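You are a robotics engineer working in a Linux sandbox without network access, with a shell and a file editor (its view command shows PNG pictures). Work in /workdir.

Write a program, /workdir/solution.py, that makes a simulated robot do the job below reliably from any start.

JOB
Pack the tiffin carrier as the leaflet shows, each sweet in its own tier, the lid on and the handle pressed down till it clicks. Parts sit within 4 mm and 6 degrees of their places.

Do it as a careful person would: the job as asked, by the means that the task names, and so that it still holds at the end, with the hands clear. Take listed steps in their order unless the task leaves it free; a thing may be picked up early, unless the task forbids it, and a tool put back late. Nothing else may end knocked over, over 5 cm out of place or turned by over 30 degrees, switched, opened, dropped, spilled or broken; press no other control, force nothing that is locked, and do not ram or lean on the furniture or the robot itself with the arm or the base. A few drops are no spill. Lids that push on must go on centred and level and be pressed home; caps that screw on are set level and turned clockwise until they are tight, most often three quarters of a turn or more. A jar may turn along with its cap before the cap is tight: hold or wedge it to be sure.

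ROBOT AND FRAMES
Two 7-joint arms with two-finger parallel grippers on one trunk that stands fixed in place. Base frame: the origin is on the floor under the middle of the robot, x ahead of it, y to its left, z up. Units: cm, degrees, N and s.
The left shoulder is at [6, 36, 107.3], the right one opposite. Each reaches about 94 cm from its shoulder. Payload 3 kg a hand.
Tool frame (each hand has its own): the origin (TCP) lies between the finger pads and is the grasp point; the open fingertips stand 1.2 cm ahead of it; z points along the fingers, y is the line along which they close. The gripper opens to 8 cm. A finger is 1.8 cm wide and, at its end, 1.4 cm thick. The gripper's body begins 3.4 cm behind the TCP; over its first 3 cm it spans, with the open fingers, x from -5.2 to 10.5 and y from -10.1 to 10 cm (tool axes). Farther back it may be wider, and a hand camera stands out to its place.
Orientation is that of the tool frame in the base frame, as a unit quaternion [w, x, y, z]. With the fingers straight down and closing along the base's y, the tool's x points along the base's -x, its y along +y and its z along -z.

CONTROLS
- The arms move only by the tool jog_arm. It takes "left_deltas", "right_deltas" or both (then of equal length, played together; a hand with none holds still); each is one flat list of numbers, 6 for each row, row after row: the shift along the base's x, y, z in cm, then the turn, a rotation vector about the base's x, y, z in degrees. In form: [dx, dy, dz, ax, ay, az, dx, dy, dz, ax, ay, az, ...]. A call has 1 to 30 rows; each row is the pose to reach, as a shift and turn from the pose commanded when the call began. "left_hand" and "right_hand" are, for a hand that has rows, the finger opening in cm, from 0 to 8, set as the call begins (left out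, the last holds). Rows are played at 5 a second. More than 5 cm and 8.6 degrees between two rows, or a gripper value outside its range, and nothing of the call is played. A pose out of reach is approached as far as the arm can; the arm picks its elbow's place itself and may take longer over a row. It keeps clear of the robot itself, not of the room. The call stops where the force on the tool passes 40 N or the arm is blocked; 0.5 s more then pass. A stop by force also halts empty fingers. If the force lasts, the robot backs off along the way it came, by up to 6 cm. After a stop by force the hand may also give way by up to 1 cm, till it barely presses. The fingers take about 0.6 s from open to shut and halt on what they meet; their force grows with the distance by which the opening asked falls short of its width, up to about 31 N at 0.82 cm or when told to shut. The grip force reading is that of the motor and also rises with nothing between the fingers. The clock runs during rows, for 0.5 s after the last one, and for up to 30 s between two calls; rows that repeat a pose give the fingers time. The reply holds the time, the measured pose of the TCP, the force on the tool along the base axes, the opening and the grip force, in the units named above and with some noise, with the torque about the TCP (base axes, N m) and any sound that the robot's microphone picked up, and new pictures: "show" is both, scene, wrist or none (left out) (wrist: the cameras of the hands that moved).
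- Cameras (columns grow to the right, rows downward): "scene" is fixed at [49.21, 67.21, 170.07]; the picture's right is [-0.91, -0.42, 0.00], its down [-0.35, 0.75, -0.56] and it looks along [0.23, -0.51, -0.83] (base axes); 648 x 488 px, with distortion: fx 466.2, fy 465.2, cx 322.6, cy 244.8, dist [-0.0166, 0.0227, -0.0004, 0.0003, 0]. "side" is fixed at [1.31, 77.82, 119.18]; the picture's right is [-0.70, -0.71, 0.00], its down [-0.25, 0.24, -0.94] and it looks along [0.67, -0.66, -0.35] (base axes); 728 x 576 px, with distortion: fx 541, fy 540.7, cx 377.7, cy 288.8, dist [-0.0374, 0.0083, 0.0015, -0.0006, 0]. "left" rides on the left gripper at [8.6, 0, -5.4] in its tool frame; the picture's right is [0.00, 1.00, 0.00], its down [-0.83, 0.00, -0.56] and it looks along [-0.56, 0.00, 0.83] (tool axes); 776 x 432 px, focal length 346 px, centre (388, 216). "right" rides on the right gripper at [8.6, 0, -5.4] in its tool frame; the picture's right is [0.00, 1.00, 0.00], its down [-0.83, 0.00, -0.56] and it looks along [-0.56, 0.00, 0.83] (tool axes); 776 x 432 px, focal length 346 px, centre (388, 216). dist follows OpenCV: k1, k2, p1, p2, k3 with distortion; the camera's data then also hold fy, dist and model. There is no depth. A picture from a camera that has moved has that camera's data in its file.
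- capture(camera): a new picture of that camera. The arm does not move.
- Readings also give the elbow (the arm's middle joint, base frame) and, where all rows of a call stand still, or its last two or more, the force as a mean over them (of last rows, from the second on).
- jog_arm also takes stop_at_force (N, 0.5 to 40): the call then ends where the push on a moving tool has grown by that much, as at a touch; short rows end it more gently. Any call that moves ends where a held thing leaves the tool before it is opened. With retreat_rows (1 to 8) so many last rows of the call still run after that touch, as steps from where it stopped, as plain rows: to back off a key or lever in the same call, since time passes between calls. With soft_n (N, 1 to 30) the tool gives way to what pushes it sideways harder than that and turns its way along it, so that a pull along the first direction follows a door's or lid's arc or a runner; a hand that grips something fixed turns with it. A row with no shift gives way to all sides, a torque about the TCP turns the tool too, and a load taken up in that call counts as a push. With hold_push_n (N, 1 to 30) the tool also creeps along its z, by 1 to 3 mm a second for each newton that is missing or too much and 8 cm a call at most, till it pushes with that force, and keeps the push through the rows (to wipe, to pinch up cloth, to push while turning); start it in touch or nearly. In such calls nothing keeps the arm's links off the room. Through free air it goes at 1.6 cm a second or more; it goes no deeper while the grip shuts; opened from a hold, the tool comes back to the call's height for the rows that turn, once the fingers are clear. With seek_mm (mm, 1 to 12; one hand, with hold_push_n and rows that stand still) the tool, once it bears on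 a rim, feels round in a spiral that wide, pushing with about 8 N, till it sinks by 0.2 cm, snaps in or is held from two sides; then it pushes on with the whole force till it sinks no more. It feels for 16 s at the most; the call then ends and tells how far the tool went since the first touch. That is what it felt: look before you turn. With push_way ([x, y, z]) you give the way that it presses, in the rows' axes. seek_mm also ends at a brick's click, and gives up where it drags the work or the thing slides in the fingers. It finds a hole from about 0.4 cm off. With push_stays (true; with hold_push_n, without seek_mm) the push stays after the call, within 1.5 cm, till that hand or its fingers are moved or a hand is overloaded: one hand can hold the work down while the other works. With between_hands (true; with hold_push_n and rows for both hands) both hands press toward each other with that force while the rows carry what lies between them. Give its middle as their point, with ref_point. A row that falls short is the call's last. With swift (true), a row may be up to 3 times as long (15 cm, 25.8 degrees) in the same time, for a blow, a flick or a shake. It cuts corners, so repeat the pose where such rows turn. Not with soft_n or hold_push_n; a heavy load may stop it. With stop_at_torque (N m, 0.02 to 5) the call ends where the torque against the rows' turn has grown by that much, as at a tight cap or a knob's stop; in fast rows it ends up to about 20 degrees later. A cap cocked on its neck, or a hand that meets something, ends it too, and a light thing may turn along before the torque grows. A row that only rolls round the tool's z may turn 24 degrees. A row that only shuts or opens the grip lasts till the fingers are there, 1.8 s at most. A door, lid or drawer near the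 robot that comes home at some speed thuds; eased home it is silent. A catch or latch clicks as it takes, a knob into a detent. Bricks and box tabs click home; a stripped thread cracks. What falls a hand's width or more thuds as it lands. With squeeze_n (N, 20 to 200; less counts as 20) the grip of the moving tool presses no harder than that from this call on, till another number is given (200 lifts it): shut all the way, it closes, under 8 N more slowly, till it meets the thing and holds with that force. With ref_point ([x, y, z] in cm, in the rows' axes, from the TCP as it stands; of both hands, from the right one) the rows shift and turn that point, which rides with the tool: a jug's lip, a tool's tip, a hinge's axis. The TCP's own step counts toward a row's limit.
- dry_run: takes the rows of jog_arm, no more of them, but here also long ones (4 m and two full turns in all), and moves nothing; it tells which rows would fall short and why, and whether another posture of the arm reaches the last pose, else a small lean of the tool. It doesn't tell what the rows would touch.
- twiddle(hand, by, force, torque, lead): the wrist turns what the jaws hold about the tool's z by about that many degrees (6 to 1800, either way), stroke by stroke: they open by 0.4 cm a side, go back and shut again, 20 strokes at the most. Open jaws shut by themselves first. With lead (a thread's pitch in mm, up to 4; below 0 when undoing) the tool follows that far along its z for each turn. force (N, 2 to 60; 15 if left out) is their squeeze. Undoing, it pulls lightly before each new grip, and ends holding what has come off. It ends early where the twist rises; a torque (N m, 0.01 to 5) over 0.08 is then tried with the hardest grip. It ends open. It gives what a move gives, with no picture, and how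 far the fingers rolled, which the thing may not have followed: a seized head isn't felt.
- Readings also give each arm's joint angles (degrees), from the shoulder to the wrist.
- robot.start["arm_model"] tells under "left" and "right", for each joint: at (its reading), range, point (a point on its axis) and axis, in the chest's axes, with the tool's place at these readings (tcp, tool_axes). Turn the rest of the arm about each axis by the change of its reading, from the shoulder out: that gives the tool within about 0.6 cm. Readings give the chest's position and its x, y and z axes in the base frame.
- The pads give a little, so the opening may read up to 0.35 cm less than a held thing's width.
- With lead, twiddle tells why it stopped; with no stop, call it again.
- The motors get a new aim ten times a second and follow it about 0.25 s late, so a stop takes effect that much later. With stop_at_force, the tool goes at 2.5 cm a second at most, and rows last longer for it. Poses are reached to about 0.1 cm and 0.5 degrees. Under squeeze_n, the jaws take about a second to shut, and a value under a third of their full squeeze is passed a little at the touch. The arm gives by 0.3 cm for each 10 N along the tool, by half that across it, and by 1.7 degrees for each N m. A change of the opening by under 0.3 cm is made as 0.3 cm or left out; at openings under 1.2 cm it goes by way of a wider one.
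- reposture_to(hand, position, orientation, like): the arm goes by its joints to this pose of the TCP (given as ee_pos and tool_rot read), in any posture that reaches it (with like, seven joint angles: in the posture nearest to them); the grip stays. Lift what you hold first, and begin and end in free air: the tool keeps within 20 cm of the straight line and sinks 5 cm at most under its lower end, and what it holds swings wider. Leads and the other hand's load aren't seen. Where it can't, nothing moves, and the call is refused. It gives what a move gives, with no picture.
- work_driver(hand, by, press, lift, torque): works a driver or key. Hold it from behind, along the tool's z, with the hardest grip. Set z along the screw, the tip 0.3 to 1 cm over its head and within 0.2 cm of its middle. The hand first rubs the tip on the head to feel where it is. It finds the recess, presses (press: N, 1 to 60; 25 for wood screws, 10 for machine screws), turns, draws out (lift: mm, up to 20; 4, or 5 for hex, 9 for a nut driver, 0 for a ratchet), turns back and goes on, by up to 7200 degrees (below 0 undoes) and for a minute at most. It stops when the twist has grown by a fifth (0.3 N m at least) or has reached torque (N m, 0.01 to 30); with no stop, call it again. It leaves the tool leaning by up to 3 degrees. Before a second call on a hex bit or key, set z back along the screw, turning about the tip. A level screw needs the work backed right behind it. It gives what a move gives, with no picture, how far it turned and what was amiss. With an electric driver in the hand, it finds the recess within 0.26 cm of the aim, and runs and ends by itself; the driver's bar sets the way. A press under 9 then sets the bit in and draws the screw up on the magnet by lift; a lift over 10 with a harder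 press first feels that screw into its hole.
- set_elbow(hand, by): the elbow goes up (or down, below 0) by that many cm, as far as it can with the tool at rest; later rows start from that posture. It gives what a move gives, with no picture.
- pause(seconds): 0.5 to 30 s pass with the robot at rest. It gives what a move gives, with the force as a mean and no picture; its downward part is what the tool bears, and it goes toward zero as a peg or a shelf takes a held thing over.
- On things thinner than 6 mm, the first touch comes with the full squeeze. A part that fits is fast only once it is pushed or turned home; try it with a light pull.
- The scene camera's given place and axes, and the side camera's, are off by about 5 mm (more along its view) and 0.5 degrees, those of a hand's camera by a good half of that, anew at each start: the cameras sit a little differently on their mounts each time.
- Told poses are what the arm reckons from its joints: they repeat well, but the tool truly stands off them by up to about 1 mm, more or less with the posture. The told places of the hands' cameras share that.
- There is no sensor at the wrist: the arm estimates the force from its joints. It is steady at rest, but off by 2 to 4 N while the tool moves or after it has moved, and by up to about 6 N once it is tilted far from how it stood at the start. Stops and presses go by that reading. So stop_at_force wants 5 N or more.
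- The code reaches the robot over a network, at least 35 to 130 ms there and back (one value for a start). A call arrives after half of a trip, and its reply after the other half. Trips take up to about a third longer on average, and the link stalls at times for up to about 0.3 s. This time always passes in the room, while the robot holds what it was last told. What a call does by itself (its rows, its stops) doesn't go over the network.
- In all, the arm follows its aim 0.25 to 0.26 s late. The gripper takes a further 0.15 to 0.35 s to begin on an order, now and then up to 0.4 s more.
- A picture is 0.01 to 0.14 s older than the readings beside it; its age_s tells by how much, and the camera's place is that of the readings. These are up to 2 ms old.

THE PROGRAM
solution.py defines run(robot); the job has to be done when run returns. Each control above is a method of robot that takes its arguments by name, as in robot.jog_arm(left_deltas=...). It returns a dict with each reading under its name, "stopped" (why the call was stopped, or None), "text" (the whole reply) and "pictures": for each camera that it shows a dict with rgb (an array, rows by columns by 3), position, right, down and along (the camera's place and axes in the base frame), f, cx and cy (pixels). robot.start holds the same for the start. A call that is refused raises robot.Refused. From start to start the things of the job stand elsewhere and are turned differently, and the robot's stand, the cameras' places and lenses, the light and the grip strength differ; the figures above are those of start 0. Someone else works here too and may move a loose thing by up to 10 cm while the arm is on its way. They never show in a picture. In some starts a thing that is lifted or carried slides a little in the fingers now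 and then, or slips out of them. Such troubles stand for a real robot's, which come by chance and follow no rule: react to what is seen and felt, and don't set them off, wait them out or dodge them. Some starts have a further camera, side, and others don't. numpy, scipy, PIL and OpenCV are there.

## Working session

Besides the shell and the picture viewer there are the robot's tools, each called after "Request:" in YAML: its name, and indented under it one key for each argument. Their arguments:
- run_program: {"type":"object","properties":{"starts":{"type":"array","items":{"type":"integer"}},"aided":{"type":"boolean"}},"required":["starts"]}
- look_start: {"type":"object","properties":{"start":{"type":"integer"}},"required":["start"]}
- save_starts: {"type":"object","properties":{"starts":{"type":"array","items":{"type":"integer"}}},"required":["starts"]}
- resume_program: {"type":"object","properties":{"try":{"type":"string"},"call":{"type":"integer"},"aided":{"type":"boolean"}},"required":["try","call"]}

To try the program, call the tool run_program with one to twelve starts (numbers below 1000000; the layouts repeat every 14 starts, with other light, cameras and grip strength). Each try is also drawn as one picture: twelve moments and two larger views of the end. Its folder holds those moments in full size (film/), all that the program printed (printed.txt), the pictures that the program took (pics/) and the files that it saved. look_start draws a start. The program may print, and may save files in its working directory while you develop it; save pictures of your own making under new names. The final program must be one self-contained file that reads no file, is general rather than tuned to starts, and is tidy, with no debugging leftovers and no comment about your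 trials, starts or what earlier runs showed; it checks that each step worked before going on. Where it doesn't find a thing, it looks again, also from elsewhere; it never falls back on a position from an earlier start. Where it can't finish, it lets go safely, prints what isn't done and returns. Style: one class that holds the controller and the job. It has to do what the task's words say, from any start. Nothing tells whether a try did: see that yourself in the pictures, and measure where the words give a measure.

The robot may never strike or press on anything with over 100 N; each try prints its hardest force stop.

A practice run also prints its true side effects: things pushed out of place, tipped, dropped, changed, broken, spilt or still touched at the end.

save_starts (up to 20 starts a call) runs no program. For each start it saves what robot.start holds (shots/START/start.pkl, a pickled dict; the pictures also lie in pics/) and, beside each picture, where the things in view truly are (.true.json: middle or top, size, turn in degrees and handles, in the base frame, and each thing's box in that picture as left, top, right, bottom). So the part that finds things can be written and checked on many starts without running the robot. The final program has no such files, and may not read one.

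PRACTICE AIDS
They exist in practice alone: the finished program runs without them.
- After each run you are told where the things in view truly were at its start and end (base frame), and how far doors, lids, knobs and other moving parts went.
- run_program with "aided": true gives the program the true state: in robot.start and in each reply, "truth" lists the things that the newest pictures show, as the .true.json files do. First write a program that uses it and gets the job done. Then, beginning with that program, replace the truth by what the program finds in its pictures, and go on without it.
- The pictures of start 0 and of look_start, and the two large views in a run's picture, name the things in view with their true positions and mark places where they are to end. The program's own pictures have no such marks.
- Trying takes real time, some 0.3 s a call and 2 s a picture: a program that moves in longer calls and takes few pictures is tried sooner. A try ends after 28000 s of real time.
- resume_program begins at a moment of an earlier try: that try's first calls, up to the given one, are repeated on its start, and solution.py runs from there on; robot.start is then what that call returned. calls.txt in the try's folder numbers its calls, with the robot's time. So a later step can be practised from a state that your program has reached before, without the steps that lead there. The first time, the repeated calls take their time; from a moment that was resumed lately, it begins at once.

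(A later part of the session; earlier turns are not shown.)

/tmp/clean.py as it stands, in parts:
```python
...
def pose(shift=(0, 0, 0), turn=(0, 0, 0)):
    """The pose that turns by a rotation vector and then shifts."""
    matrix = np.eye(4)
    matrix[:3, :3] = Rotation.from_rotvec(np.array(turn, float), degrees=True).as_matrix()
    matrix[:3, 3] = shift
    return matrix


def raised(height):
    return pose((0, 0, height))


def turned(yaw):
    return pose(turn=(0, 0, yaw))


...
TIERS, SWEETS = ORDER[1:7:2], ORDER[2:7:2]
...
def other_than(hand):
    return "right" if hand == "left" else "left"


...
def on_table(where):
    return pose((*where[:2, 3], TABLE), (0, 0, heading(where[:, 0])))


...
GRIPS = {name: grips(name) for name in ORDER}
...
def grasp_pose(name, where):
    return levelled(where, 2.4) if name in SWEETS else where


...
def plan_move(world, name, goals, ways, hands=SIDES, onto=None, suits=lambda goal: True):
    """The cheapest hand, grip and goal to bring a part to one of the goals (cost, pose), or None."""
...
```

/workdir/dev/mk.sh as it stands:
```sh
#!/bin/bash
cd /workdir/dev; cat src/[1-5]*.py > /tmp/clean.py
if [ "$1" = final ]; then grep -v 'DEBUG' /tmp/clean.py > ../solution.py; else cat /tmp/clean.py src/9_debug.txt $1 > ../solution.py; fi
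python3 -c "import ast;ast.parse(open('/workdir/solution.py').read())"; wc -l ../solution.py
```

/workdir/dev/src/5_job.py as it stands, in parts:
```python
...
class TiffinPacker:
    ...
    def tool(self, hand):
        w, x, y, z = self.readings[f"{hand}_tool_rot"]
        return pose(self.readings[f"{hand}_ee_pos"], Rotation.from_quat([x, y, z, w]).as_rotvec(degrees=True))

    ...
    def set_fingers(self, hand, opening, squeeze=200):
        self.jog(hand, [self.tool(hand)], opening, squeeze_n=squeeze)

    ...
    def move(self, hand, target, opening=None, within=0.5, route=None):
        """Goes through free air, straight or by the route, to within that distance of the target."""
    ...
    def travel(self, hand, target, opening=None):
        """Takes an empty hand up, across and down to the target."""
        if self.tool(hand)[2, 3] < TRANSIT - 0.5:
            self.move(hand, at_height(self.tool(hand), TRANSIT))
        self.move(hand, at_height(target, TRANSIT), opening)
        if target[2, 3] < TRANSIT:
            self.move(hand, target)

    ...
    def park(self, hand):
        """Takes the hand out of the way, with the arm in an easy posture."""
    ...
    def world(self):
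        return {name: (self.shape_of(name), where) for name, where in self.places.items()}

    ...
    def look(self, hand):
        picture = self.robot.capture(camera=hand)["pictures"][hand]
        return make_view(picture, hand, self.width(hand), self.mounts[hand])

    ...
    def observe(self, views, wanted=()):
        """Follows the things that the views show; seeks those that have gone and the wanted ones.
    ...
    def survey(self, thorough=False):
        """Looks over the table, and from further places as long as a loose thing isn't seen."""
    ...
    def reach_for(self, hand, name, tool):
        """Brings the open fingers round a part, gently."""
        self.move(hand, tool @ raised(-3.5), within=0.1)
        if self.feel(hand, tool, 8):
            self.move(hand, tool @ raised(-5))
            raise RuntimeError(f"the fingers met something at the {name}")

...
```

Request:
run_program:
  starts: [58,59,60,61,62,63,64,65,66,67]

```text
start 58: the program ran to its end; ended at 517 s after 341 calls; force stops 0; side effects: pinto sweet white broken; picture: runs/026_start58/film.png
truly, at the start (base frame, cm): tiffin frame middle [82.5, 24.8, 80.7], turned 26.0 degrees; green tiffin tier middle [81.2, 59.3, 74.6], turned 71.0 degrees; palm cake middle [71.2, -18.1, 73.6], turned 16.0 degrees; yellow tiffin tier middle [71.4, 41.3, 74.6], turned 168.0 degrees; cotton cake middle [65.0, 20.9, 74.4], turned -179.0 degrees; blue tiffin tier middle [83.7, 5.9, 74.6], turned -31.0 degrees; coconut custard middle [58.9, -1.8, 73.6], turned -68.0 degrees; tiffin lid middle [63.7, 63.3, 73.8], turned -72.0 degrees; tiffin handle middle [90.3, -14.6, 73.3], turned 140.0 degrees; sweets board middle [65.9, 10.1, 72.4], turned -76.0 degrees
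truly, at the end (base frame, cm): tiffin frame middle [82.5, 24.7, 80.7], turned 25.0 degrees; green tiffin tier middle [82.5, 24.7, 74.9], turned 25.0 degrees; palm cake middle [82.6, 24.6, 74.5], turned 26.0 degrees; yellow tiffin tier middle [82.5, 24.7, 79.7], turned -155.0 degrees; cotton cake middle [82.5, 24.6, 79.3], turned -153.0 degrees; blue tiffin tier middle [82.6, 24.6, 84.5], turned 25.0 degrees; coconut custard middle [82.6, 24.6, 84.1], turned -43.0 degrees; tiffin lid middle [82.6, 24.7, 88.3], turned -107.0 degrees; tiffin handle middle [82.5, 24.7, 91.5], turned 25.0 degrees
Trouble: the yellow tier isn't where it was.
The carrier is packed and its handle has clicked.

start 59: the program ran to its end; ended at 500 s after 346 calls; force stops 0; side effects: none; picture: runs/026_start59/film.png
truly, at the start (base frame, cm): tiffin frame middle [80.9, 12.3, 80.7], turned -84.0 degrees; green tiffin tier middle [84.9, 32.8, 74.6], turned -174.0 degrees; palm cake middle [66.0, -19.3, 74.1], turned 74.0 degrees; yellow tiffin tier middle [65.6, 31.6, 74.6], turned -24.0 degrees; cotton cake middle [66.6, 16.9, 73.6], turned -112.0 degrees; blue tiffin tier middle [82.0, -8.0, 74.6], turned -23.0 degrees; coconut custard middle [58.8, 18.6, 73.6], turned 89.0 degrees; tiffin lid middle [86.5, 56.3, 73.8], turned 140.0 degrees; tiffin handle middle [79.7, -23.0, 73.3], turned 170.0 degrees; sweets board middle [64.6, -6.8, 72.4], turned -85.0 degrees
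truly, at the end (base frame, cm): tiffin frame middle [75.8, 6.9, 80.7], turned -94.0 degrees; green tiffin tier middle [75.8, 6.8, 74.9], turned -94.0 degrees; palm cake middle [75.9, 6.8, 74.5], turned -59.0 degrees; yellow tiffin tier middle [75.8, 6.9, 79.7], turned -94.0 degrees; cotton cake middle [75.9, 6.6, 79.3], turned -146.0 degrees; blue tiffin tier middle [75.8, 7.0, 84.5], turned -94.0 degrees; coconut custard middle [75.9, 6.8, 84.1], turned 130.0 degrees; tiffin lid middle [75.8, 7.0, 88.3], turned 77.0 degrees; tiffin handle middle [75.8, 6.9, 91.5], turned -94.0 degrees
The carrier is packed and its handle has clicked.

start 60: the program ran to its end; ended at 534 s after 366 calls; force stops 0; side effects: none; picture: runs/026_start60/film.png
truly, at the start (base frame, cm): tiffin frame middle [83.0, 14.7, 80.7], turned 151.0 degrees; green tiffin tier middle [87.6, 38.8, 74.6], turned 74.0 degrees; palm cake middle [74.7, -31.9, 73.6], turned 152.0 degrees; yellow tiffin tier middle [65.8, 34.5, 74.6], turned 4.0 degrees; cotton cake middle [59.9, -9.9, 74.4], turned 47.0 degrees; blue tiffin tier middle [86.7, -7.3, 74.6], turned 105.0 degrees; coconut custard middle [74.9, -22.6, 73.6], turned 96.0 degrees; tiffin lid middle [70.8, 52.0, 73.8], turned -179.0 degrees; tiffin handle middle [71.8, -3.6, 73.3], turned 87.0 degrees; sweets board middle [61.5, -2.7, 72.4], turned -91.0 degrees
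truly, at the end (base frame, cm): tiffin frame middle [61.1, 15.9, 80.7], turned -89.0 degrees; green tiffin tier middle [61.0, 15.9, 74.9], turned -89.0 degrees; palm cake middle [61.0, 15.8, 74.5], turned 168.0 degrees; yellow tiffin tier middle [61.0, 15.9, 79.7], turned -89.0 degrees; cotton cake middle [61.1, 16.1, 79.3], turned 48.0 degrees; blue tiffin tier middle [61.0, 15.9, 84.5], turned 91.0 degrees; coconut custard middle [60.9, 16.1, 84.1], turned 161.0 degrees; tiffin lid middle [61.0, 15.9, 88.3], turned 152.0 degrees; tiffin handle middle [61.1, 15.9, 91.5], turned -89.0 degrees
Trouble: the frame isn't where it was.
The carrier is packed and its handle has clicked.

start 61: the program ran to its end; ended at 568 s after 385 calls; force stops 0; side effects: none; picture: runs/026_start61/film.png
truly, at the start (base frame, cm): tiffin frame middle [81.7, 13.3, 80.7], turned 107.0 degrees; green tiffin tier middle [82.9, 34.5, 74.6], turned 5.0 degrees; palm cake middle [67.9, 6.7, 73.6], turned 141.0 degrees; yellow tiffin tier middle [64.1, 23.4, 74.6], turned -36.0 degrees; cotton cake middle [57.7, -11.5, 73.6], turned -47.0 degrees; blue tiffin tier middle [79.2, -12.7, 74.6], turned -88.0 degrees; coconut custard middle [60.8, -22.6, 74.1], turned 69.0 degrees; tiffin lid middle [90.7, 50.8, 73.8], turned 180.0 degrees; tiffin handle middle [79.6, -30.0, 73.3], turned -148.0 degrees; sweets board middle [64.5, -10.0, 72.4], turned -90.0 degrees
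truly, at the end (base frame, cm): tiffin frame middle [67.1, 60.9, 80.7], turned 90.0 degrees; green tiffin tier middle [67.1, 60.9, 74.9], turned 89.0 degrees; palm cake middle [67.1, 60.9, 74.5], turned -129.0 degrees; yellow tiffin tier middle [67.1, 60.9, 79.7], turned -90.0 degrees; cotton cake middle [67.2, 60.9, 79.3], turned -3.0 degrees; blue tiffin tier middle [67.1, 60.9, 84.5], turned -91.0 degrees; coconut custard middle [67.2, 60.9, 84.1], turned 31.0 degrees; tiffin lid middle [67.1, 60.9, 88.3], turned -82.0 degrees; tiffin handle middle [67.1, 60.9, 91.5], turned -90.0 degrees
Trouble: the carrier isn't where it was.
The carrier is packed and its handle has clicked.

start 62: the program ran to its end; ended at 500 s after 335 calls; force stops 0; side effects: none; picture: runs/026_start62/film.png
truly, at the start (base frame, cm): tiffin frame middle [82.7, 10.3, 80.7], turned 100.0 degrees; green tiffin tier middle [85.9, 29.7, 74.6], turned 10.0 degrees; palm cake middle [65.7, -15.0, 74.4], turned 54.0 degrees; yellow tiffin tier middle [63.2, 28.7, 74.6], turned -121.0 degrees; cotton cake middle [62.8, 12.6, 73.6], turned 58.0 degrees; blue tiffin tier middle [79.8, -13.1, 74.6], turned -164.0 degrees; coconut custard middle [66.1, 3.9, 73.6], turned -127.0 degrees; tiffin lid middle [73.9, 48.9, 73.8], turned -48.0 degrees; tiffin handle middle [81.7, -33.7, 73.3], turned 8.0 degrees; sweets board middle [65.3, -16.1, 72.4], turned -90.0 degrees
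truly, at the end (base frame, cm): tiffin frame middle [65.8, 63.9, 80.7], turned 89.0 degrees; green tiffin tier middle [65.8, 63.9, 74.9], turned 89.0 degrees; palm cake middle [65.7, 63.9, 74.5], turned 127.0 degrees; yellow tiffin tier middle [65.8, 63.9, 79.7], turned -90.0 degrees; cotton cake middle [65.9, 63.8, 79.3], turned 117.0 degrees; blue tiffin tier middle [65.7, 64.0, 84.5], turned -91.0 degrees; coconut custard middle [65.7, 63.9, 84.1], turned -172.0 degrees; tiffin lid middle [65.7, 63.9, 88.3], turned -63.0 degrees; tiffin handle middle [65.8, 63.9, 91.5], turned -91.0 degrees
The carrier is packed and its handle has clicked.

start 63: the program ran to its end; ended at 550 s after 359 calls; force stops 0; side effects: none; picture: runs/026_start63/film.png
truly, at the start (base frame, cm): tiffin frame middle [83.4, 18.8, 80.7], turned -110.0 degrees; green tiffin tier middle [85.2, 37.1, 74.6], turned 20.0 degrees; palm cake middle [63.1, 5.2, 73.6], turned -22.0 degrees; yellow tiffin tier middle [66.2, 29.1, 74.6], turned -68.0 degrees; cotton cake middle [71.6, 13.2, 73.6], turned 92.0 degrees; blue tiffin tier middle [87.0, -2.4, 74.6], turned -89.0 degrees; coconut custard middle [65.2, -10.0, 74.4], turned -42.0 degrees; tiffin lid middle [70.0, 55.9, 73.8], turned 119.0 degrees; tiffin handle middle [90.1, -20.8, 73.3], turned 1.0 degrees; sweets board middle [68.7, -12.4, 72.4], turned -79.0 degrees
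truly, at the end (base frame, cm): tiffin frame middle [73.2, 70.0, 80.7], turned -91.0 degrees; green tiffin tier middle [73.2, 69.9, 74.9], turned 89.0 degrees; palm cake middle [73.2, 69.9, 74.5], turned 81.0 degrees; yellow tiffin tier middle [73.1, 69.9, 79.7], turned -91.0 degrees; cotton cake middle [73.2, 69.9, 79.3], turned 139.0 degrees; blue tiffin tier middle [73.1, 70.0, 84.5], turned -92.0 degrees; coconut custard middle [73.1, 70.0, 84.1], turned 5.0 degrees; tiffin lid middle [73.0, 70.0, 88.3], turned 58.0 degrees; tiffin handle middle [73.2, 70.0, 91.5], turned -91.0 degrees
Trouble: the coconut custard slipped out of the fingers.
The carrier is packed and its handle has clicked.

start 64: the program ran to its end; ended at 523 s after 370 calls; force stops 0; side effects: none; picture: runs/026_start64/film.png
truly, at the start (base frame, cm): tiffin frame middle [82.8, 16.9, 80.7], turned 146.0 degrees; green tiffin tier middle [79.8, 39.8, 74.6], turned 156.0 degrees; palm cake middle [60.3, 19.3, 73.6], turned 69.0 degrees; yellow tiffin tier middle [62.3, 35.6, 74.6], turned 101.0 degrees; cotton cake middle [58.8, 2.9, 74.1], turned -121.0 degrees; blue tiffin tier middle [81.5, -1.6, 74.6], turned -91.0 degrees; coconut custard middle [71.9, -25.2, 73.6], turned -157.0 degrees; tiffin lid middle [80.0, 57.0, 73.8], turned -109.0 degrees; tiffin handle middle [85.2, -22.1, 73.3], turned -116.0 degrees; sweets board middle [64.5, -5.0, 72.4], turned -90.0 degrees
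truly, at the end (base frame, cm): tiffin frame middle [75.0, 23.8, 80.7], turned -89.0 degrees; green tiffin tier middle [75.1, 23.8, 74.9], turned 91.0 degrees; palm cake middle [75.1, 23.8, 74.5], turned -95.0 degrees; yellow tiffin tier middle [75.1, 23.8, 79.7], turned 91.0 degrees; cotton cake middle [75.2, 23.9, 79.3], turned -166.0 degrees; blue tiffin tier middle [75.1, 23.8, 84.5], turned -89.0 degrees; coconut custard middle [75.2, 23.7, 84.1], turned 128.0 degrees; tiffin lid middle [75.1, 23.8, 88.3], turned -139.0 degrees; tiffin handle middle [75.0, 23.8, 91.5], turned -89.0 degrees
The carrier is packed and its handle has clicked.

start 65: the program ran to its end; ended at 506 s after 349 calls; force stops 0; side effects: none; picture: runs/026_start65/film.png
truly, at the start (base frame, cm): tiffin frame middle [81.2, 12.1, 80.7], turned -20.0 degrees; green tiffin tier middle [82.9, 48.9, 74.6], turned 53.0 degrees; palm cake middle [63.9, 4.4, 73.6], turned -104.0 degrees; yellow tiffin tier middle [64.2, 17.5, 74.6], turned 101.0 degrees; cotton cake middle [84.1, 28.1, 73.6], turned 39.0 degrees; blue tiffin tier middle [83.1, -6.7, 74.6], turned -175.0 degrees; coconut custard middle [57.5, -5.5, 73.6], turned -110.0 degrees; tiffin lid middle [64.9, 45.3, 73.8], turned -29.0 degrees; tiffin handle middle [78.1, -23.5, 73.3], turned -138.0 degrees; sweets board middle [64.5, -10.0, 72.4], turned -90.0 degrees
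truly, at the end (base frame, cm): tiffin frame middle [75.0, 6.9, 80.7], turned -91.0 degrees; green tiffin tier middle [75.0, 6.9, 74.9], turned 90.0 degrees; palm cake middle [75.0, 6.9, 74.5], turned -89.0 degrees; yellow tiffin tier middle [75.0, 6.9, 79.7], turned 90.0 degrees; cotton cake middle [75.2, 6.8, 79.3], turned -21.0 degrees; blue tiffin tier middle [75.0, 6.8, 84.5], turned 89.0 degrees; coconut custard middle [75.0, 6.9, 84.1], turned -110.0 degrees; tiffin lid middle [75.0, 6.8, 88.3], turned -59.0 degrees; tiffin handle middle [75.0, 6.9, 91.5], turned -91.0 degrees
Trouble: the green tier slipped out of the fingers.
The carrier is packed and its handle has clicked.

start 66: the program ran to its end; ended at 533 s after 382 calls; force stops 0; side effects: none; picture: runs/026_start66/film.png
truly, at the start (base frame, cm): tiffin frame middle [66.1, 7.8, 80.7], turned -154.0 degrees; green tiffin tier middle [85.9, 32.8, 74.6], turned -133.0 degrees; palm cake middle [67.2, -24.3, 74.4], turned -167.0 degrees; yellow tiffin tier middle [64.5, 30.7, 74.6], turned 106.0 degrees; cotton cake middle [80.6, 18.9, 73.6], turned -113.0 degrees; blue tiffin tier middle [86.2, -8.6, 74.6], turned 135.0 degrees; coconut custard middle [76.2, -26.5, 73.6], turned -65.0 degrees; tiffin lid middle [66.4, 51.5, 73.8], turned -4.0 degrees; tiffin handle middle [91.0, -28.6, 73.3], turned -147.0 degrees; sweets board middle [64.2, -14.9, 72.4], turned -87.0 degrees
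truly, at the end (base frame, cm): tiffin frame middle [64.1, 13.9, 80.7], turned -90.0 degrees; green tiffin tier middle [64.0, 13.8, 74.9], turned 90.0 degrees; palm cake middle [63.9, 13.7, 74.5], turned -165.0 degrees; yellow tiffin tier middle [64.1, 13.9, 79.7], turned 90.0 degrees; cotton cake middle [64.3, 13.8, 79.3], turned -7.0 degrees; blue tiffin tier middle [64.1, 13.9, 84.5], turned 90.0 degrees; coconut custard middle [64.1, 13.7, 84.1], turned -135.0 degrees; tiffin lid middle [64.1, 13.9, 88.3], turned -37.0 degrees; tiffin handle middle [64.1, 13.9, 91.5], turned -90.0 degrees
Trouble: the green tier slipped out of the fingers.
The carrier is packed and its handle has clicked.

start 67: the program ran to its end; ended at 592 s after 412 calls; force stops 0; side effects: none; picture: runs/026_start67/film.png
truly, at the start (base frame, cm): tiffin frame middle [75.6, 15.6, 80.7], turned -82.0 degrees; green tiffin tier middle [90.4, 23.9, 74.6], turned -93.0 degrees; palm cake middle [61.1, 2.8, 74.1], turned -87.0 degrees; yellow tiffin tier middle [67.6, 33.6, 74.6], turned 13.0 degrees; cotton cake middle [63.7, 18.6, 73.6], turned -6.0 degrees; blue tiffin tier middle [78.7, -9.1, 74.6], turned 177.0 degrees; coconut custard middle [77.0, 1.6, 73.6], turned 81.0 degrees; tiffin lid middle [77.7, 52.9, 73.8], turned -75.0 degrees; tiffin handle middle [76.9, -27.9, 73.3], turned 116.0 degrees; sweets board middle [64.5, -10.0, 72.4], turned -90.0 degrees
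truly, at the end (base frame, cm): tiffin frame middle [65.1, 68.8, 80.7], turned -92.0 degrees; green tiffin tier middle [65.1, 68.8, 74.9], turned -93.0 degrees; palm cake middle [65.1, 68.8, 74.5], turned 69.0 degrees; yellow tiffin tier middle [65.1, 68.8, 79.7], turned -92.0 degrees; cotton cake middle [65.2, 68.6, 79.3], turned 21.0 degrees; blue tiffin tier middle [65.1, 68.7, 84.5], turned -93.0 degrees; coconut custard middle [65.2, 68.8, 84.1], turned 31.0 degrees; tiffin lid middle [65.1, 68.7, 88.3], turned -47.0 degrees; tiffin handle middle [65.1, 68.8, 91.5], turned 88.0 degrees
Trouble: the handle slipped out of the fingers.
The carrier is packed and its handle has clicked.
```

```bash
cd /workdir/runs/026_start58; ls; ls pics | head -5; ls pics | wc -l; wc calls.txt; sed -n 1,6p calls.txt | cut -c1-200; grep -n -i 'squeeze' calls.txt | cut -c1-200 | tail -40
```

```text
calls.txt
film
film.png
pics
printed.txt
solution.py
000_left.json
000_left.png
000_right.json
000_right.png
000_scene.json
176
 341 1364 6658 calls.txt
1 1.3 s jog_arm
2 1.4 s capture
3 3.0 s jog_arm
4 3.1 s capture
5 6.1 s jog_arm
6 6.2 s capture
```

View /workdir/runs/026_start58/film.png

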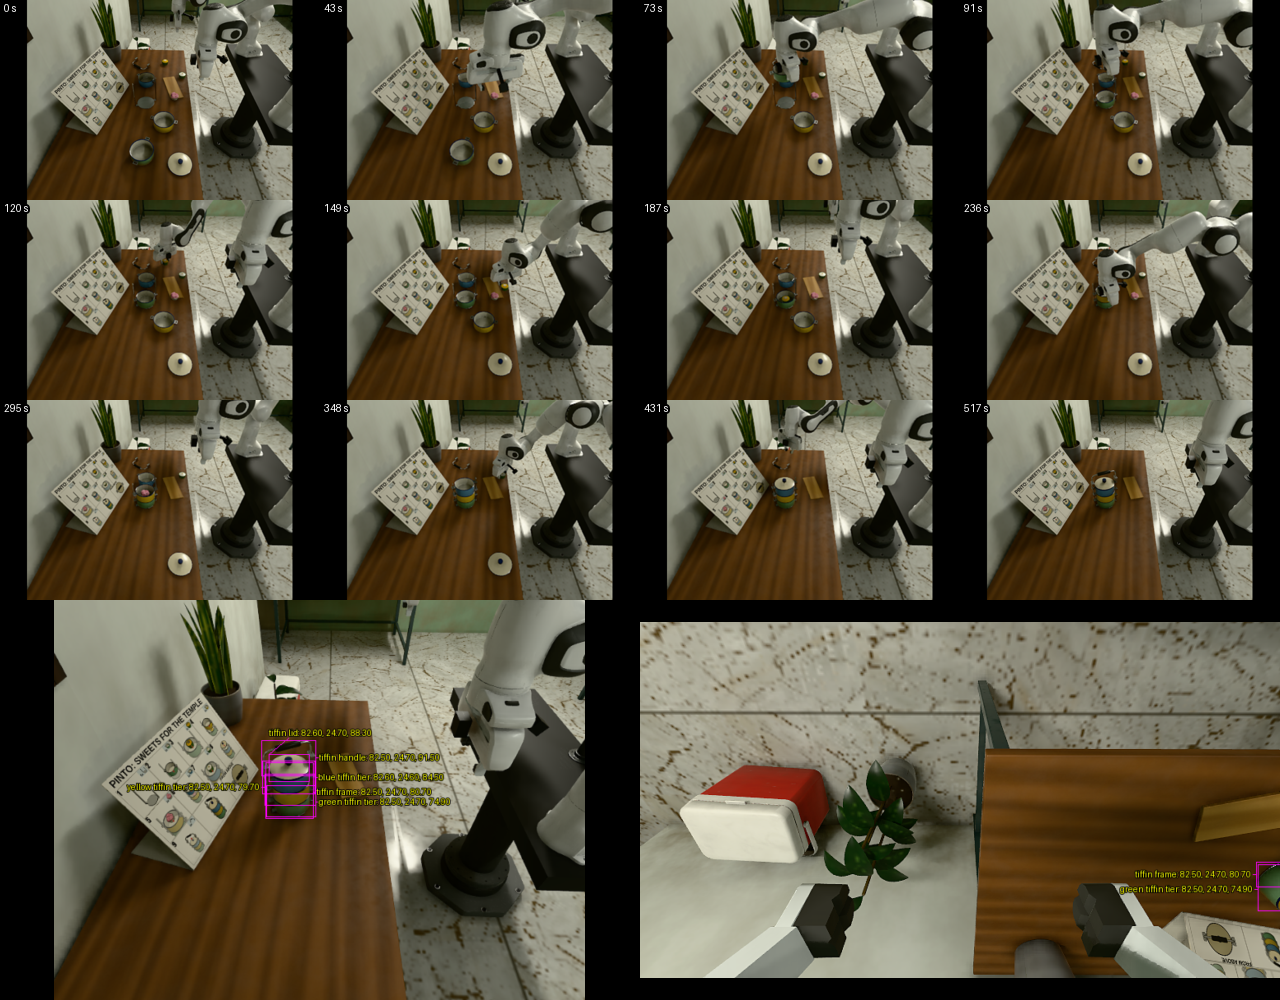

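```bash
cd /workdir/runs/026_start58; grep -n -B4 -A2 pause calls.txt | cut -d- -f2- | cut -d: -f2- | paste -sd' ' | sed 's/jog_arm/J/g; s/capture/C/g' | fold -w 200; sed -n 205,262p calls.txt | paste -sd' ' | sed 's/jog_arm/J/g; s/capture/C/g; s/ s / /g' | fold -w 200; cat /workdir/dev/x_grip.txt
```

```text
57 112.7 s J 58 115.0 s J 59 116.4 s J 60 118.2 s J 61 119.8 s pause 62 120.8 s J 63 120.9 s C - 81 150.1 s J 82 152.3 s J 83 154.0 s J 84 155.5 s J 85 157.1 s pause 86 158.0 s J 87 158.2 s C - 160 25
6.5 s J 161 258.6 s J 162 260.1 s J 163 261.5 s J 164 263.1 s pause 165 264.0 s J 166 264.1 s C - 227 345.6 s J 228 347.9 s J 229 349.5 s J 230 351.2 s J 231 352.8 s pause 232 354.5 s pause 233 356.1 
s pause 234 357.1 s J 235 357.2 s C
205 316.6 J 206 317.7 J 207 317.8 C 208 318.9 J 209 319.7 J 210 320.6 J 211 321.4 J 212 324.5 J 213 325.8 J 214 327.2 J 215 328.7 J 216 328.8 C 217 331.2 J 218 331.3 C 219 334.2 J 220 334.4 C 221 337.
9 J 222 341.0 J 223 343.0 J 224 343.2 C 225 344.5 J 226 344.7 C 227 345.6 J 228 347.9 J 229 349.5 J 230 351.2 J 231 352.8 pause 232 354.5 pause 233 356.1 pause 234 357.1 J 235 357.2 C 236 362.1 J 237 
363.8 J 238 364.6 J 239 364.8 C 240 366.0 J 241 367.0 J 242 367.8 J 243 368.9 J 244 369.0 C 245 370.2 J 246 371.2 J 247 374.0 J 248 375.3 J 249 376.8 J 250 378.1 J 251 378.2 C 252 380.6 J 253 380.8 C 
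254 382.9 J 255 383.0 C 256 385.6 J 257 387.9 J 258 389.1 J 259 389.3 C 260 390.6 J 261 390.8 C 262 391.9 J


SQ=dict(squeeze_n=20)
PROCS={'G':((5.1,4.5),SQ,1),'H':((4.5,),SQ,1),'I':((4.5,),{},1),'J':((5.2,4.8,4.63),{},1),'K':None,'L':((5.2,4.85,4.5),SQ,1),'M':((5.3,4.95,4.6),{},1),'N':((5.0,4.5),dict(stop_at_force=20),3),'O':((5.2,4.85,4.5),{},5)}
def run(robot):
    global DEBUG
    DEBUG=job=Dbg(Spy(robot))
    views=job.survey(thorough=True); job.mounts=calibrate(views,[t for n,t in job.world().items() if n not in SWEETS]); job.survey()
    y=job.places['frame'][1,3]
    keys='GHI' if y>17.5 else 'JLK' if y>13 else 'MNO'
    for name,key in zip(SWEETS,keys):
        W=job.world(); plan=plan_move(W,name,[(0,on_table(W[name][1])@turned(y)) for y in range(0,360,15)],[g for g in GRIPS[name] if not g.lean])
        h=plan.hand; job.park('left' if h=='right' else 'right')
        g=lambda: grasp_pose(name,job.places[name])@plan.grip.pose@raised(0.4)
        job.travel(h,g()@raised(-6),6.6); job.observe([job.look(h)]); T=g(); job.reach_for(h,name,T)
        out=[]
        f=lambda r:'%.2f/%.1f%s'%(r[h+'_width'],r[h+'_gripper_force'],'*' if r.get('stopped') else '')
        for k in range(16 if PROCS[key] else 3):
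            job.move(h,T@pose((0,0.15*(-1)**k,0),(0,0,5*k)),within=0.2); row=[]
            if PROCS[key]:
                steps,opt,n=PROCS[key]
                for i,w in enumerate(steps):
                    r=robot.jog_arm(**{h+'_deltas':[0]*6*n,h+'_hand':w},**opt); row.append(f(r))
            else:
                r=robot.twiddle(hand=h,by=-6 if k<2 else -60,force=3,lead=-1); row.append(f(r)); print(r['text'][:300].replace('\n',' '))
            row=row[-2:]+['>']+[f(robot.pause(seconds=1.0))]
            job.readings=robot.jog_arm(**{h+'_deltas':[0]*6,h+'_hand':6.6},squeeze_n=200); out.append(' '.join(row))
        print(key,name,h,PROCS[key]); print(' | '.join(out))
        job.move(h,job.tool(h)@raised(-6))
```

```bash
cd /workdir/runs; for d in 023_*; do echo $d; cut -c1-560 $d/printed.txt | grep -v '^MB'; done | head -c 14000
```

```text
023_start32
palm P 4.42/4.0* | 4.49/3.2* | 4.51/2.3* | 4.47/1.4* | 4.52/2.3 | 4.51/1.6*
palm Q 4.49/3.3 | 4.56/2.9 | 4.29/5.2* 4.52/3.7 4.50/0.1 4.58/3.1 | 4.51/1.9 | 3.90/15.1* 4.51/1.2 4.52/1.5 4.52/1.5 | 4.52/1.3*
palm G 4.47/3.2* | 4.45/3.5* | 4.45/1.4* | 4.52/1.7 | 4.52/1.6 | 4.43/2.7*
palm J 4.58/2.8* | 4.58/2.0 | 4.54/2.0* | 4.58/2.1* | 4.58/1.3* | 4.56/1.6*
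cott P 4.49/3.6* | 4.51/3.3 | 4.46/2.9* | 4.45/2.8* | 4.46/3.2* | 4.49/3.7*
cott Q 4.56/3.0 | 4.42/5.0* | 4.52/3.0 | 4.47/3.0* | 4.52/2.9 | 4.56/3.0
cott G 4.51/4.0* | 4.47/4.0* | 4.52/2.4 | 4.49/2.8* | 4.49/2.3* | 4.45/4.3*
cott J 4.60/2.6* | 4.56/3.4 | 4.56/1.8* | 4.56/2.3* | 4.58/2.2* | 4.65/2.3
coco P 4.46/3.4* | 4.45/2.9* | 4.50/3.9* | 4.52/2.0 | 4.43/3.5* | 4.45/2.4*
coco Q 4.52/2.8 | 4.51/2.2 | 4.54/1.8 | 4.50/2.2 | 4.50/2.9 | 4.47/2.5*
coco G 4.42/3.7* | 4.45/2.7* | 4.39/2.6* | 4.43/2.9* | 4.52/2.5 | 4.39/2.9*
coco J 4.64/2.2 | 4.64/2.0 | 4.59/1.9* | 4.63/1.8 | 4.65/1.1 | 4.58/1.5
023_start36
palm P 4.38/2.8* | 4.44/2.2* | 3.88/14.9* 4.55/1.4 4.51/2.0 4.48/1.0 | 3.85/13.3* 4.55/1.2 4.55/0.0 4.48/0.8 | 4.41/2.8* | 3.88/13.4* 4.38/5.5 4.58/2.7 4.44/2.2
palm Q 4.51/0.1* 4.30/27.2 4.58/1.8 3.92/15.4 | 4.44/2.0* | 4.44/1.3* | 4.41/1.8* | 3.88/14.5* 4.51/1.7 4.51/1.9 4.51/1.9 | 3.88/14.4* 4.55/1.6 5.46/0.4 4.51/2.5
palm G 3.88/14.3* 4.48/8.7 4.48/0.1 4.51/1.3 | 4.38/3.4* | 4.41/2.4* | 4.44/2.5* | 4.41/2.3* | 4.38/2.4*
palm J 4.79/0.1 4.79/0.0 4.79/0.2 4.79/0.0 | 4.51/2.1 | 4.79/0.1 4.79/0.0 4.79/0.1 4.79/0.0 | 4.58/1.5 | 4.55/1.1* | 4.51/2.1*
cott P 3.92/15.8* 4.51/1.7 4.51/2.5 4.51/2.5 | 3.88/14.6* 4.48/8.6 4.44/7.0 4.34/3.4 | 4.38/2.6* | 4.51/0.8* | 4.20/4.9* 4.48/1.9 4.51/1.9 4.51/1.9 | 3.85/13.1* 4.48/0.5 4.55/0.0 4.51/1.6
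cott Q 4.44/3.2* | 4.41/2.5* | 4.51/1.6 | 3.81/12.8* 4.55/1.3 4.17/4.6 4.51/1.5 | 4.44/2.0* | 3.85/13.3* 4.48/1.0 4.51/1.9 4.51/2.3
cott G 4.51/2.0 | 4.34/3.3* | 4.44/1.7* | 4.41/1.7 | 4.41/2.6* | 4.51/1.7
cott J 4.62/1.3 | 4.51/1.5 | 4.58/1.3 | 4.55/1.2 | 4.55/1.5* | 4.55/1.6*
coco P 4.48/3.8* | 4.44/2.9* | 4.51/0.9 | 4.44/2.2* | 3.88/15.0* 4.58/1.2 4.51/1.7 4.51/1.5 | 4.41/2.3*
coco Q 4.34/5.6* | 3.88/14.8* 4.44/8.3 4.51/1.2 4.51/1.8 | 3.85/12.2* 4.55/1.0 4.51/1.5 4.51/1.6 | 4.44/2.0* | 4.44/2.2* | 4.44/2.4*
coco G 4.41/4.6* | 4.38/2.7* | 4.44/1.8* | 4.41/2.5* | 3.85/13.4* 4.51/2.3 4.48/1.7 4.48/2.2 | 4.41/2.8*
coco J 4.65/1.8 | 4.79/0.0 4.79/0.0 4.79/0.2 4.79/0.0 | 4.62/0.2 | 4.55/1.7* | 4.79/0.1 4.79/0.1 4.79/0.1 4.79/0.1 | 4.55/1.6*
023_start38
palm P 3.92/13.3* 4.54/1.7 4.54/1.8 4.54/1.3 | 4.50/1.2* | 4.54/1.7 | 4.54/2.0 | 4.54/2.0 | 4.36/2.7*
palm Q 4.46/1.9* | 4.46/2.2 | 4.43/3.0* | 3.89/12.0* 4.54/1.4 4.54/1.0 4.54/2.1 | 4.50/1.8 | 4.50/2.2
palm G 4.54/1.7 | 4.54/1.8 | 4.54/2.1 | 4.43/2.2* | 4.54/1.9 | 4.50/2.1
palm J 4.57/2.1 | 4.57/1.4 | 4.54/2.0 | 4.57/1.0* | 4.39/3.9 4.72/1.5 4.00/11.3 4.64/1.2 | 4.54/1.0
coco P 4.50/2.2 | 4.54/2.1 | 4.39/2.1* | 4.50/1.1* | 4.46/1.4* | 4.39/1.7*
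coco Q 4.43/2.1* | 3.85/10.5* 4.57/0.6 4.54/2.0 4.54/1.6 | 4.43/2.1* | 4.25/3.5* 4.50/0.5 4.50/1.1 4.50/1.2 | 4.50/2.2 | 4.25/3.6* 4.57/1.5 4.54/2.4 4.54/2.8
coco G 4.43/2.3* | 4.50/1.3 | 4.43/1.9* | 4.46/2.0 | 4.43/0.8* | 4.43/1.4*
coco J 4.57/1.7* | 4.54/0.8 | 4.57/0.8* | 4.54/1.1* | 4.54/0.8 | 4.57/1.6
```

```bash
cd /workdir/runs; cat 0{24,25}_*/log.txt | grep -E ' w 4.5 ' | awk '{for(i=1;i<=NF;i++) if($i=="w" && $(i+2)>2.5) print $3, $(i+2), $(i+3)}' | sort -k2,2n | awk '{printf "%s %s/%s, ", $1,$2,$3}' | fold -w 200; echo; cat 0{24,25}_*/log.txt | grep -E ' w 5.1 ' | awk '{for(i=1;i<=NF;i++) if($i=="w") print $(i+2)}' | sort -n | uniq -c | paste -sd' '
```

```text
l 3.84/12.4, l 3.87/14.1, r 3.87/14.0, r 3.87/14.1, r 3.92/13.7, r 3.93/11.7, l 3.95/13.2, l 3.96/12.7, l 3.98/13.4, r 4.28/3.7, l 4.36/3.9, l 4.37/2.7, r 4.37/4.5, l 4.38/2.4, l 4.38/4.1, r 4.38/2.5,
 r 4.38/3.5, r 4.38/4.0, l 4.39/2.8, l 4.39/4.0, l 4.4/3.9, l 4.4/4.8, r 4.4/3.4, l 4.41/2.1, r 4.41/4.0, l 4.42/1.7, r 4.42/2.7, r 4.42/3.0, l 4.43/2.8, l 4.44/2.4, l 4.44/2.7, l 4.44/2.8, l 4.44/3.1
, l 4.44/3.4, r 4.44/2.5, r 4.44/2.6, l 4.45/1.9, l 4.45/2.3, l 4.45/3.0, l 4.45/4.6, l 4.46/3.1, l 4.46/3.5, l 4.47/3.2, l 4.47/3.4, r 4.47/2.3, r 4.47/3.1, l 4.48/2.7, l 4.48/3.4, r 4.48/3.2, l 4.49
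/2.8, r 4.49/3.7, l 4.5/2.5, l 4.5/3.0, l 4.5/3.0, l 4.5/3.3, r 4.5/3.3, l 4.51/1.9, l 4.51/3.3, l 4.52/1.1, l 4.52/2.2, l 4.52/2.3, l 4.52/2.8, l 4.52/3.2, l 4.53/1.8, l 4.53/2.6, l 4.54/2.0, l 4.54/
2.0, l 4.54/2.3, l 4.54/2.3, l 4.54/2.6, l 4.54/3.0, r 4.54/1.8, r 4.54/2.2, l 4.55/1.3, l 4.55/1.4, l 4.55/1.9, l 4.55/2.4, l 4.55/3.5, l 4.56/1.6, l 4.56/2.3, l 4.56/2.5, l 4.56/2.5, l 4.56/2.8, r 4
.56/1.8, l 4.57/1.6, l 4.58/2.8, l 4.58/3.5, l 4.59/2.2, l 4.59/3.3, r 4.59/2.4, 
      1 4.99       1 5.0       2 5.04       1 5.06       4 5.07       7 5.08       7 5.09      35 5.1      12 5.11       7 5.12       2 5.13       2 5.14       2 5.15       1 5.18       2 5.24       2 5.26       2 5.36
```

```bash
cd /workdir; cp solution.py dev/final_026.py; cat > solution.py <<'EOF'
import pickle
def run(robot):
    h='left'
    f=lambda r:(r.get('time_s'),r.get(h+'_width'),r.get(h+'_gripper_force'))
    print(f(robot.start),robot.start['left_ee_pos'])
    for w in (5.1,4.5):
        r=robot.jog_arm(left_deltas=[0]*6,left_hand=w,squeeze_n=20); print(f(r),r['stopped'])
    for _ in range(3): print(f(robot.pause(seconds=1)))
    r=robot.dry_run(left_deltas=[0]*6); print(list(r.keys()),r['text'][:300])
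    r=robot.jog_arm(left_deltas=[0,0,0.02,0,0,0],left_hand=5.5); print(f(r))
    r=robot.jog_arm(left_deltas=[0,0,0.2,0,0,0],left_hand=6.6); print(f(r))
    for _ in range(3): print(f(robot.dry_run(left_deltas=[0]*6)))
    for _ in range(3): print(f(robot.set_elbow(hand='right',by=0.0)))
EOF
```

```text
(no output)
```

Request:
resume_program:
  try: "026_start58"
  call: 228

```text
start 58: the program ran to its end; ended at 362 s after 14 calls; force stops 0; side effects: pinto sweet white broken; picture: runs/027_start58/film.png
truly, at the start (base frame, cm): tiffin frame middle [82.5, 24.8, 80.7], turned 26.0 degrees; green tiffin tier middle [81.2, 59.3, 74.6], turned 71.0 degrees; palm cake middle [71.2, -18.1, 73.6], turned 16.0 degrees; yellow tiffin tier middle [71.4, 41.3, 74.6], turned 168.0 degrees; cotton cake middle [65.0, 20.9, 74.4], turned -179.0 degrees; blue tiffin tier middle [83.7, 5.9, 74.6], turned -31.0 degrees; coconut custard middle [58.9, -1.8, 73.6], turned -68.0 degrees; tiffin lid middle [63.7, 63.3, 73.8], turned -72.0 degrees; tiffin handle middle [90.3, -14.6, 73.3], turned 140.0 degrees; sweets board middle [65.9, 10.1, 72.4], turned -76.0 degrees
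truly, at the end (base frame, cm): tiffin frame middle [82.5, 24.7, 80.7], turned 25.0 degrees; green tiffin tier middle [82.5, 24.7, 74.9], turned 25.0 degrees; palm cake middle [82.6, 24.6, 74.5], turned 26.0 degrees; yellow tiffin tier middle [82.5, 24.7, 79.7], turned -155.0 degrees; cotton cake middle [82.5, 24.6, 79.3], turned -153.0 degrees; blue tiffin tier middle [82.6, 24.6, 84.5], turned 25.0 degrees; coconut custard middle [58.9, -1.8, 73.6], turned -68.0 degrees; tiffin lid middle [63.7, 63.3, 73.8], turned -72.0 degrees; tiffin handle middle [90.3, -14.6, 73.3], turned 140.0 degrees; sweets board middle [65.9, 10.1, 72.4], turned -76.0 degrees
(347.9, 6.61, 0.0) [59.0, -1.83, 74.7]
(349.5, 5.09, 0.0) None
(351.2, 3.8, 12.6) stopped in row 1 (left hand): the held thing left the tool; the commanded pose is now the measured one
(352.8, 4.22, 29.5)
(354.5, 4.48, 1.0)
(356.1, 4.48, 0.8)
['stopped', 'text', 'every row is in reach', 'pictures'] every row is in reach
(357.5, 5.47, 0.1)
(358.9, 6.57, 0.0)
(None, None, None)
(None, None, None)
(None, None, None)
(360.2, 6.57, 0.0)
(361.2, 6.57, 0.1)
(362.1, 6.57, 0.1)
```

```bash
cd /workdir; cat > solution.py <<'EOF'
def run(robot):
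    h='left'
    def order(w,k,**o):
        t0=robot.pause(seconds=0.5)['time_s']
        r=robot.jog_arm(left_deltas=[0]*6,right_deltas=[0,0,2*(-1)**k,0,0,0],left_hand=w,**o); out=[r]
        for _ in range(11): out.append(robot.capture(camera='left'))
        print(w,'t%.1f-%.1f'%(out[0]['time_s']-t0,out[-1]['time_s']-t0),' '.join('%.2f/%.0f'%(r[h+'_width'],r[h+'_gripper_force']) for r in out))
    k=0
    order(5.1,1,squeeze_n=20)
    for w in (4.5,4.5,4.5,4.5,4.62,4.62,4.62,4.62,4.7,4.7,4.35,4.35):
        order(w,k); k+=1
        robot.jog_arm(left_deltas=[0]*6,left_hand=5.1)
EOF
```

```text
(no output)
```

Request:
resume_program:
  try: "026_start58"
  call: 228

```text
start 58: the program crashed; ended at 352 s after 13 calls; force stops 0; side effects: none; picture: runs/028_start58/film.png
truly, at the start (base frame, cm): tiffin frame middle [82.5, 24.8, 80.7], turned 26.0 degrees; green tiffin tier middle [81.2, 59.3, 74.6], turned 71.0 degrees; palm cake middle [71.2, -18.1, 73.6], turned 16.0 degrees; yellow tiffin tier middle [71.4, 41.3, 74.6], turned 168.0 degrees; cotton cake middle [65.0, 20.9, 74.4], turned -179.0 degrees; blue tiffin tier middle [83.7, 5.9, 74.6], turned -31.0 degrees; coconut custard middle [58.9, -1.8, 73.6], turned -68.0 degrees; tiffin lid middle [63.7, 63.3, 73.8], turned -72.0 degrees; tiffin handle middle [90.3, -14.6, 73.3], turned 140.0 degrees; sweets board middle [65.9, 10.1, 72.4], turned -76.0 degrees
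truly, at the end (base frame, cm): tiffin frame middle [82.5, 24.7, 80.7], turned 25.0 degrees; green tiffin tier middle [82.5, 24.7, 74.9], turned 25.0 degrees; yellow tiffin tier middle [82.5, 24.7, 79.7], turned -155.0 degrees; blue tiffin tier middle [82.6, 24.6, 84.5], turned 25.0 degrees; coconut custard middle [58.9, -1.8, 73.6], turned -68.0 degrees; tiffin lid middle [63.7, 63.3, 73.8], turned -72.0 degrees; tiffin handle middle [90.3, -14.6, 73.3], turned 140.0 degrees; sweets board middle [65.9, 10.1, 72.4], turned -76.0 degrees
Traceback (most recent call last):
  File "solution.py", line 9, in run
    order(5.1,1,squeeze_n=20)
    ~~~~~^^^^^^^^^^^^^^^^^^^^
  File "solution.py", line 7, in order
    print(w,'t%.1f-%.1f'%(out[0]['time_s']-t0,out[-1]['time_s']-t0),' '.join('%.2f/%.0f'%(r[h+'_width'],r[h+'_gripper_force']) for r in out))
                                              ~~~~~~~^^^^^^^^^^
KeyError: 'time_s'
```

```bash
cd /workdir; cat > solution.py <<'EOF'
def run(robot):
    r=robot.capture(camera='left'); print(list(r.keys()),r['text'][:400],[k for k in r['pictures']['left']])
    r=robot.jog_arm(left_deltas=[0]*6,right_deltas=[0,0,-2,0,0,0],left_hand=5.1,squeeze_n=20); print(r['text'])
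    r=robot.jog_arm(left_deltas=[0]*6,right_deltas=[0,0,2,0,0,0],left_hand=4.6,squeeze_n=20); print(r['time_s'],r['left_width'])
    r=robot.jog_arm(right_deltas=[0,0,1,0,0,0]); print(r['time_s'],r['left_width'])
EOF
```

```text
(no output)
```

Request:
resume_program:
  try: "026_start58"
  call: 228

```text
start 58: the program ran to its end; ended at 351 s after 4 calls; force stops 0; side effects: pinto sweet white is still touched; picture: runs/029_start58/film.png
truly, at the start (base frame, cm): tiffin frame middle [82.5, 24.8, 80.7], turned 26.0 degrees; green tiffin tier middle [81.2, 59.3, 74.6], turned 71.0 degrees; palm cake middle [71.2, -18.1, 73.6], turned 16.0 degrees; yellow tiffin tier middle [71.4, 41.3, 74.6], turned 168.0 degrees; cotton cake middle [65.0, 20.9, 74.4], turned -179.0 degrees; blue tiffin tier middle [83.7, 5.9, 74.6], turned -31.0 degrees; coconut custard middle [58.9, -1.8, 73.6], turned -68.0 degrees; tiffin lid middle [63.7, 63.3, 73.8], turned -72.0 degrees; tiffin handle middle [90.3, -14.6, 73.3], turned 140.0 degrees; sweets board middle [65.9, 10.1, 72.4], turned -76.0 degrees
truly, at the end (base frame, cm): tiffin frame middle [82.5, 24.7, 80.7], turned 25.0 degrees; green tiffin tier middle [82.5, 24.7, 74.9], turned 25.0 degrees; yellow tiffin tier middle [82.5, 24.7, 79.7], turned -155.0 degrees; blue tiffin tier middle [82.6, 24.6, 84.5], turned 25.0 degrees; coconut custard middle [58.9, -1.8, 73.7], turned -68.0 degrees; tiffin lid middle [63.7, 63.3, 73.8], turned -72.0 degrees; tiffin handle middle [90.3, -14.6, 73.3], turned 140.0 degrees; sweets board middle [65.9, 10.1, 72.4], turned -76.0 degrees
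['stopped', 'text', 'taken', 'pictures'] taken ['position', 'right', 'down', 'along', 'f', 'cx', 'cy', 'age_s', 'rgb']
time_s: 349.5
left_ee_pos: [59.0, -1.84, 74.75]
left_tool_rot: [0.0, 0.321, 0.947, 0.001]
left_contact_force: [0.6, 0.7, 0.3]
left_moment: [0.0, 0.0, -0.15]
left_width: 5.09
left_gripper_force: 0.0
left_joint angles: [40.6, 46.4, -5.2, 100.8, 6.8, 33.1, -6.2]
left_elbow: [28.2, 17.99, 123.1]
right_ee_pos: [44.07, -43.84, 106.03]
right_tool_rot: [0.003, 0.002, 1.0, -0.003]
right_contact_force: [-0.6, 0.3, -1.2]
right_moment: [-0.04, -0.03, 0.02]
right_width: 8.02
right_gripper_force: 0.0
right_joint angles: [-6.4, -27.6, -4.9, 148.1, -2.9, 59.1, -9.1]
right_elbow: [-1.4, -35.92, 139.11]
left joints allow a turn about the tool's z of: [240.0, -150.0]
right joints allow a turn about the tool's z of: [180.0, -250.0]
chest position: [-0.0, -0.01, 107.3]
chest axes: [[1.0, 0.0, 0.0001], [0.0, 1.0, 0.0], [-0.0001, 0.0, 1.0]]
350.4 4.64
351.3 4.64
```

```bash
cd /workdir/dev; cat > x_grip2.txt <<'EOF'


PROCS=[(5.1,4.5),(5.1,4.57),(5.1,4.63),(5.1,4.69)]
def run(robot):
    global DEBUG
    DEBUG=job=Dbg(Spy(robot))
    job.survey(); res=[]
    for name in SWEETS:
        W=job.world(); plan=plan_move(W,name,[(0,on_table(W[name][1])@turned(y)) for y in range(0,360,15)],[g for g in GRIPS[name] if not g.lean])
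        if not plan: continue
        h=plan.hand; o=other_than(h); job.park(o)
        g=lambda: grasp_pose(name,job.places[name])@plan.grip.pose
        for back in (12,4.5):
            job.travel(h,g()@raised(-back),6.6) if back>5 else job.move(h,g()@raised(-back)); job.observe([job.look(h)])
        T=g()
        try: job.reach_for(h,name,T)
        except RuntimeError: continue
        f=lambda r:(r[h+'_width'],r[h+'_gripper_force'])
        for k in range(24):
            job.move(h,T@pose((0,0.08*(-1)**(k//4),0),(0,0,3*(k//4))),5.8,within=0.2); steps=PROCS[k%4]
            robot.jog_arm(**{h+'_deltas':[0]*6,h+'_hand':steps[0]},squeeze_n=20)
            row=[f(robot.jog_arm(**{h+'_deltas':[0]*6,o+'_deltas':[0,0,2*(-1)**k,0,0,0],h+'_hand':steps[1]}))]
            row+=[f(robot.pause(seconds=0.5)) for _ in range(4)]
            job.readings=robot.jog_arm(**{h+'_deltas':[0]*6,h+'_hand':5.8}); res.append((name,h,steps,row))
        job.set_fingers(h,6.6); job.move(h,job.tool(h)@raised(-6))
        pickle.dump(res,open('res.pkl','wb'))
EOF
./mk.sh x_grip2.txt
```

```text
1505 ../solution.py
```

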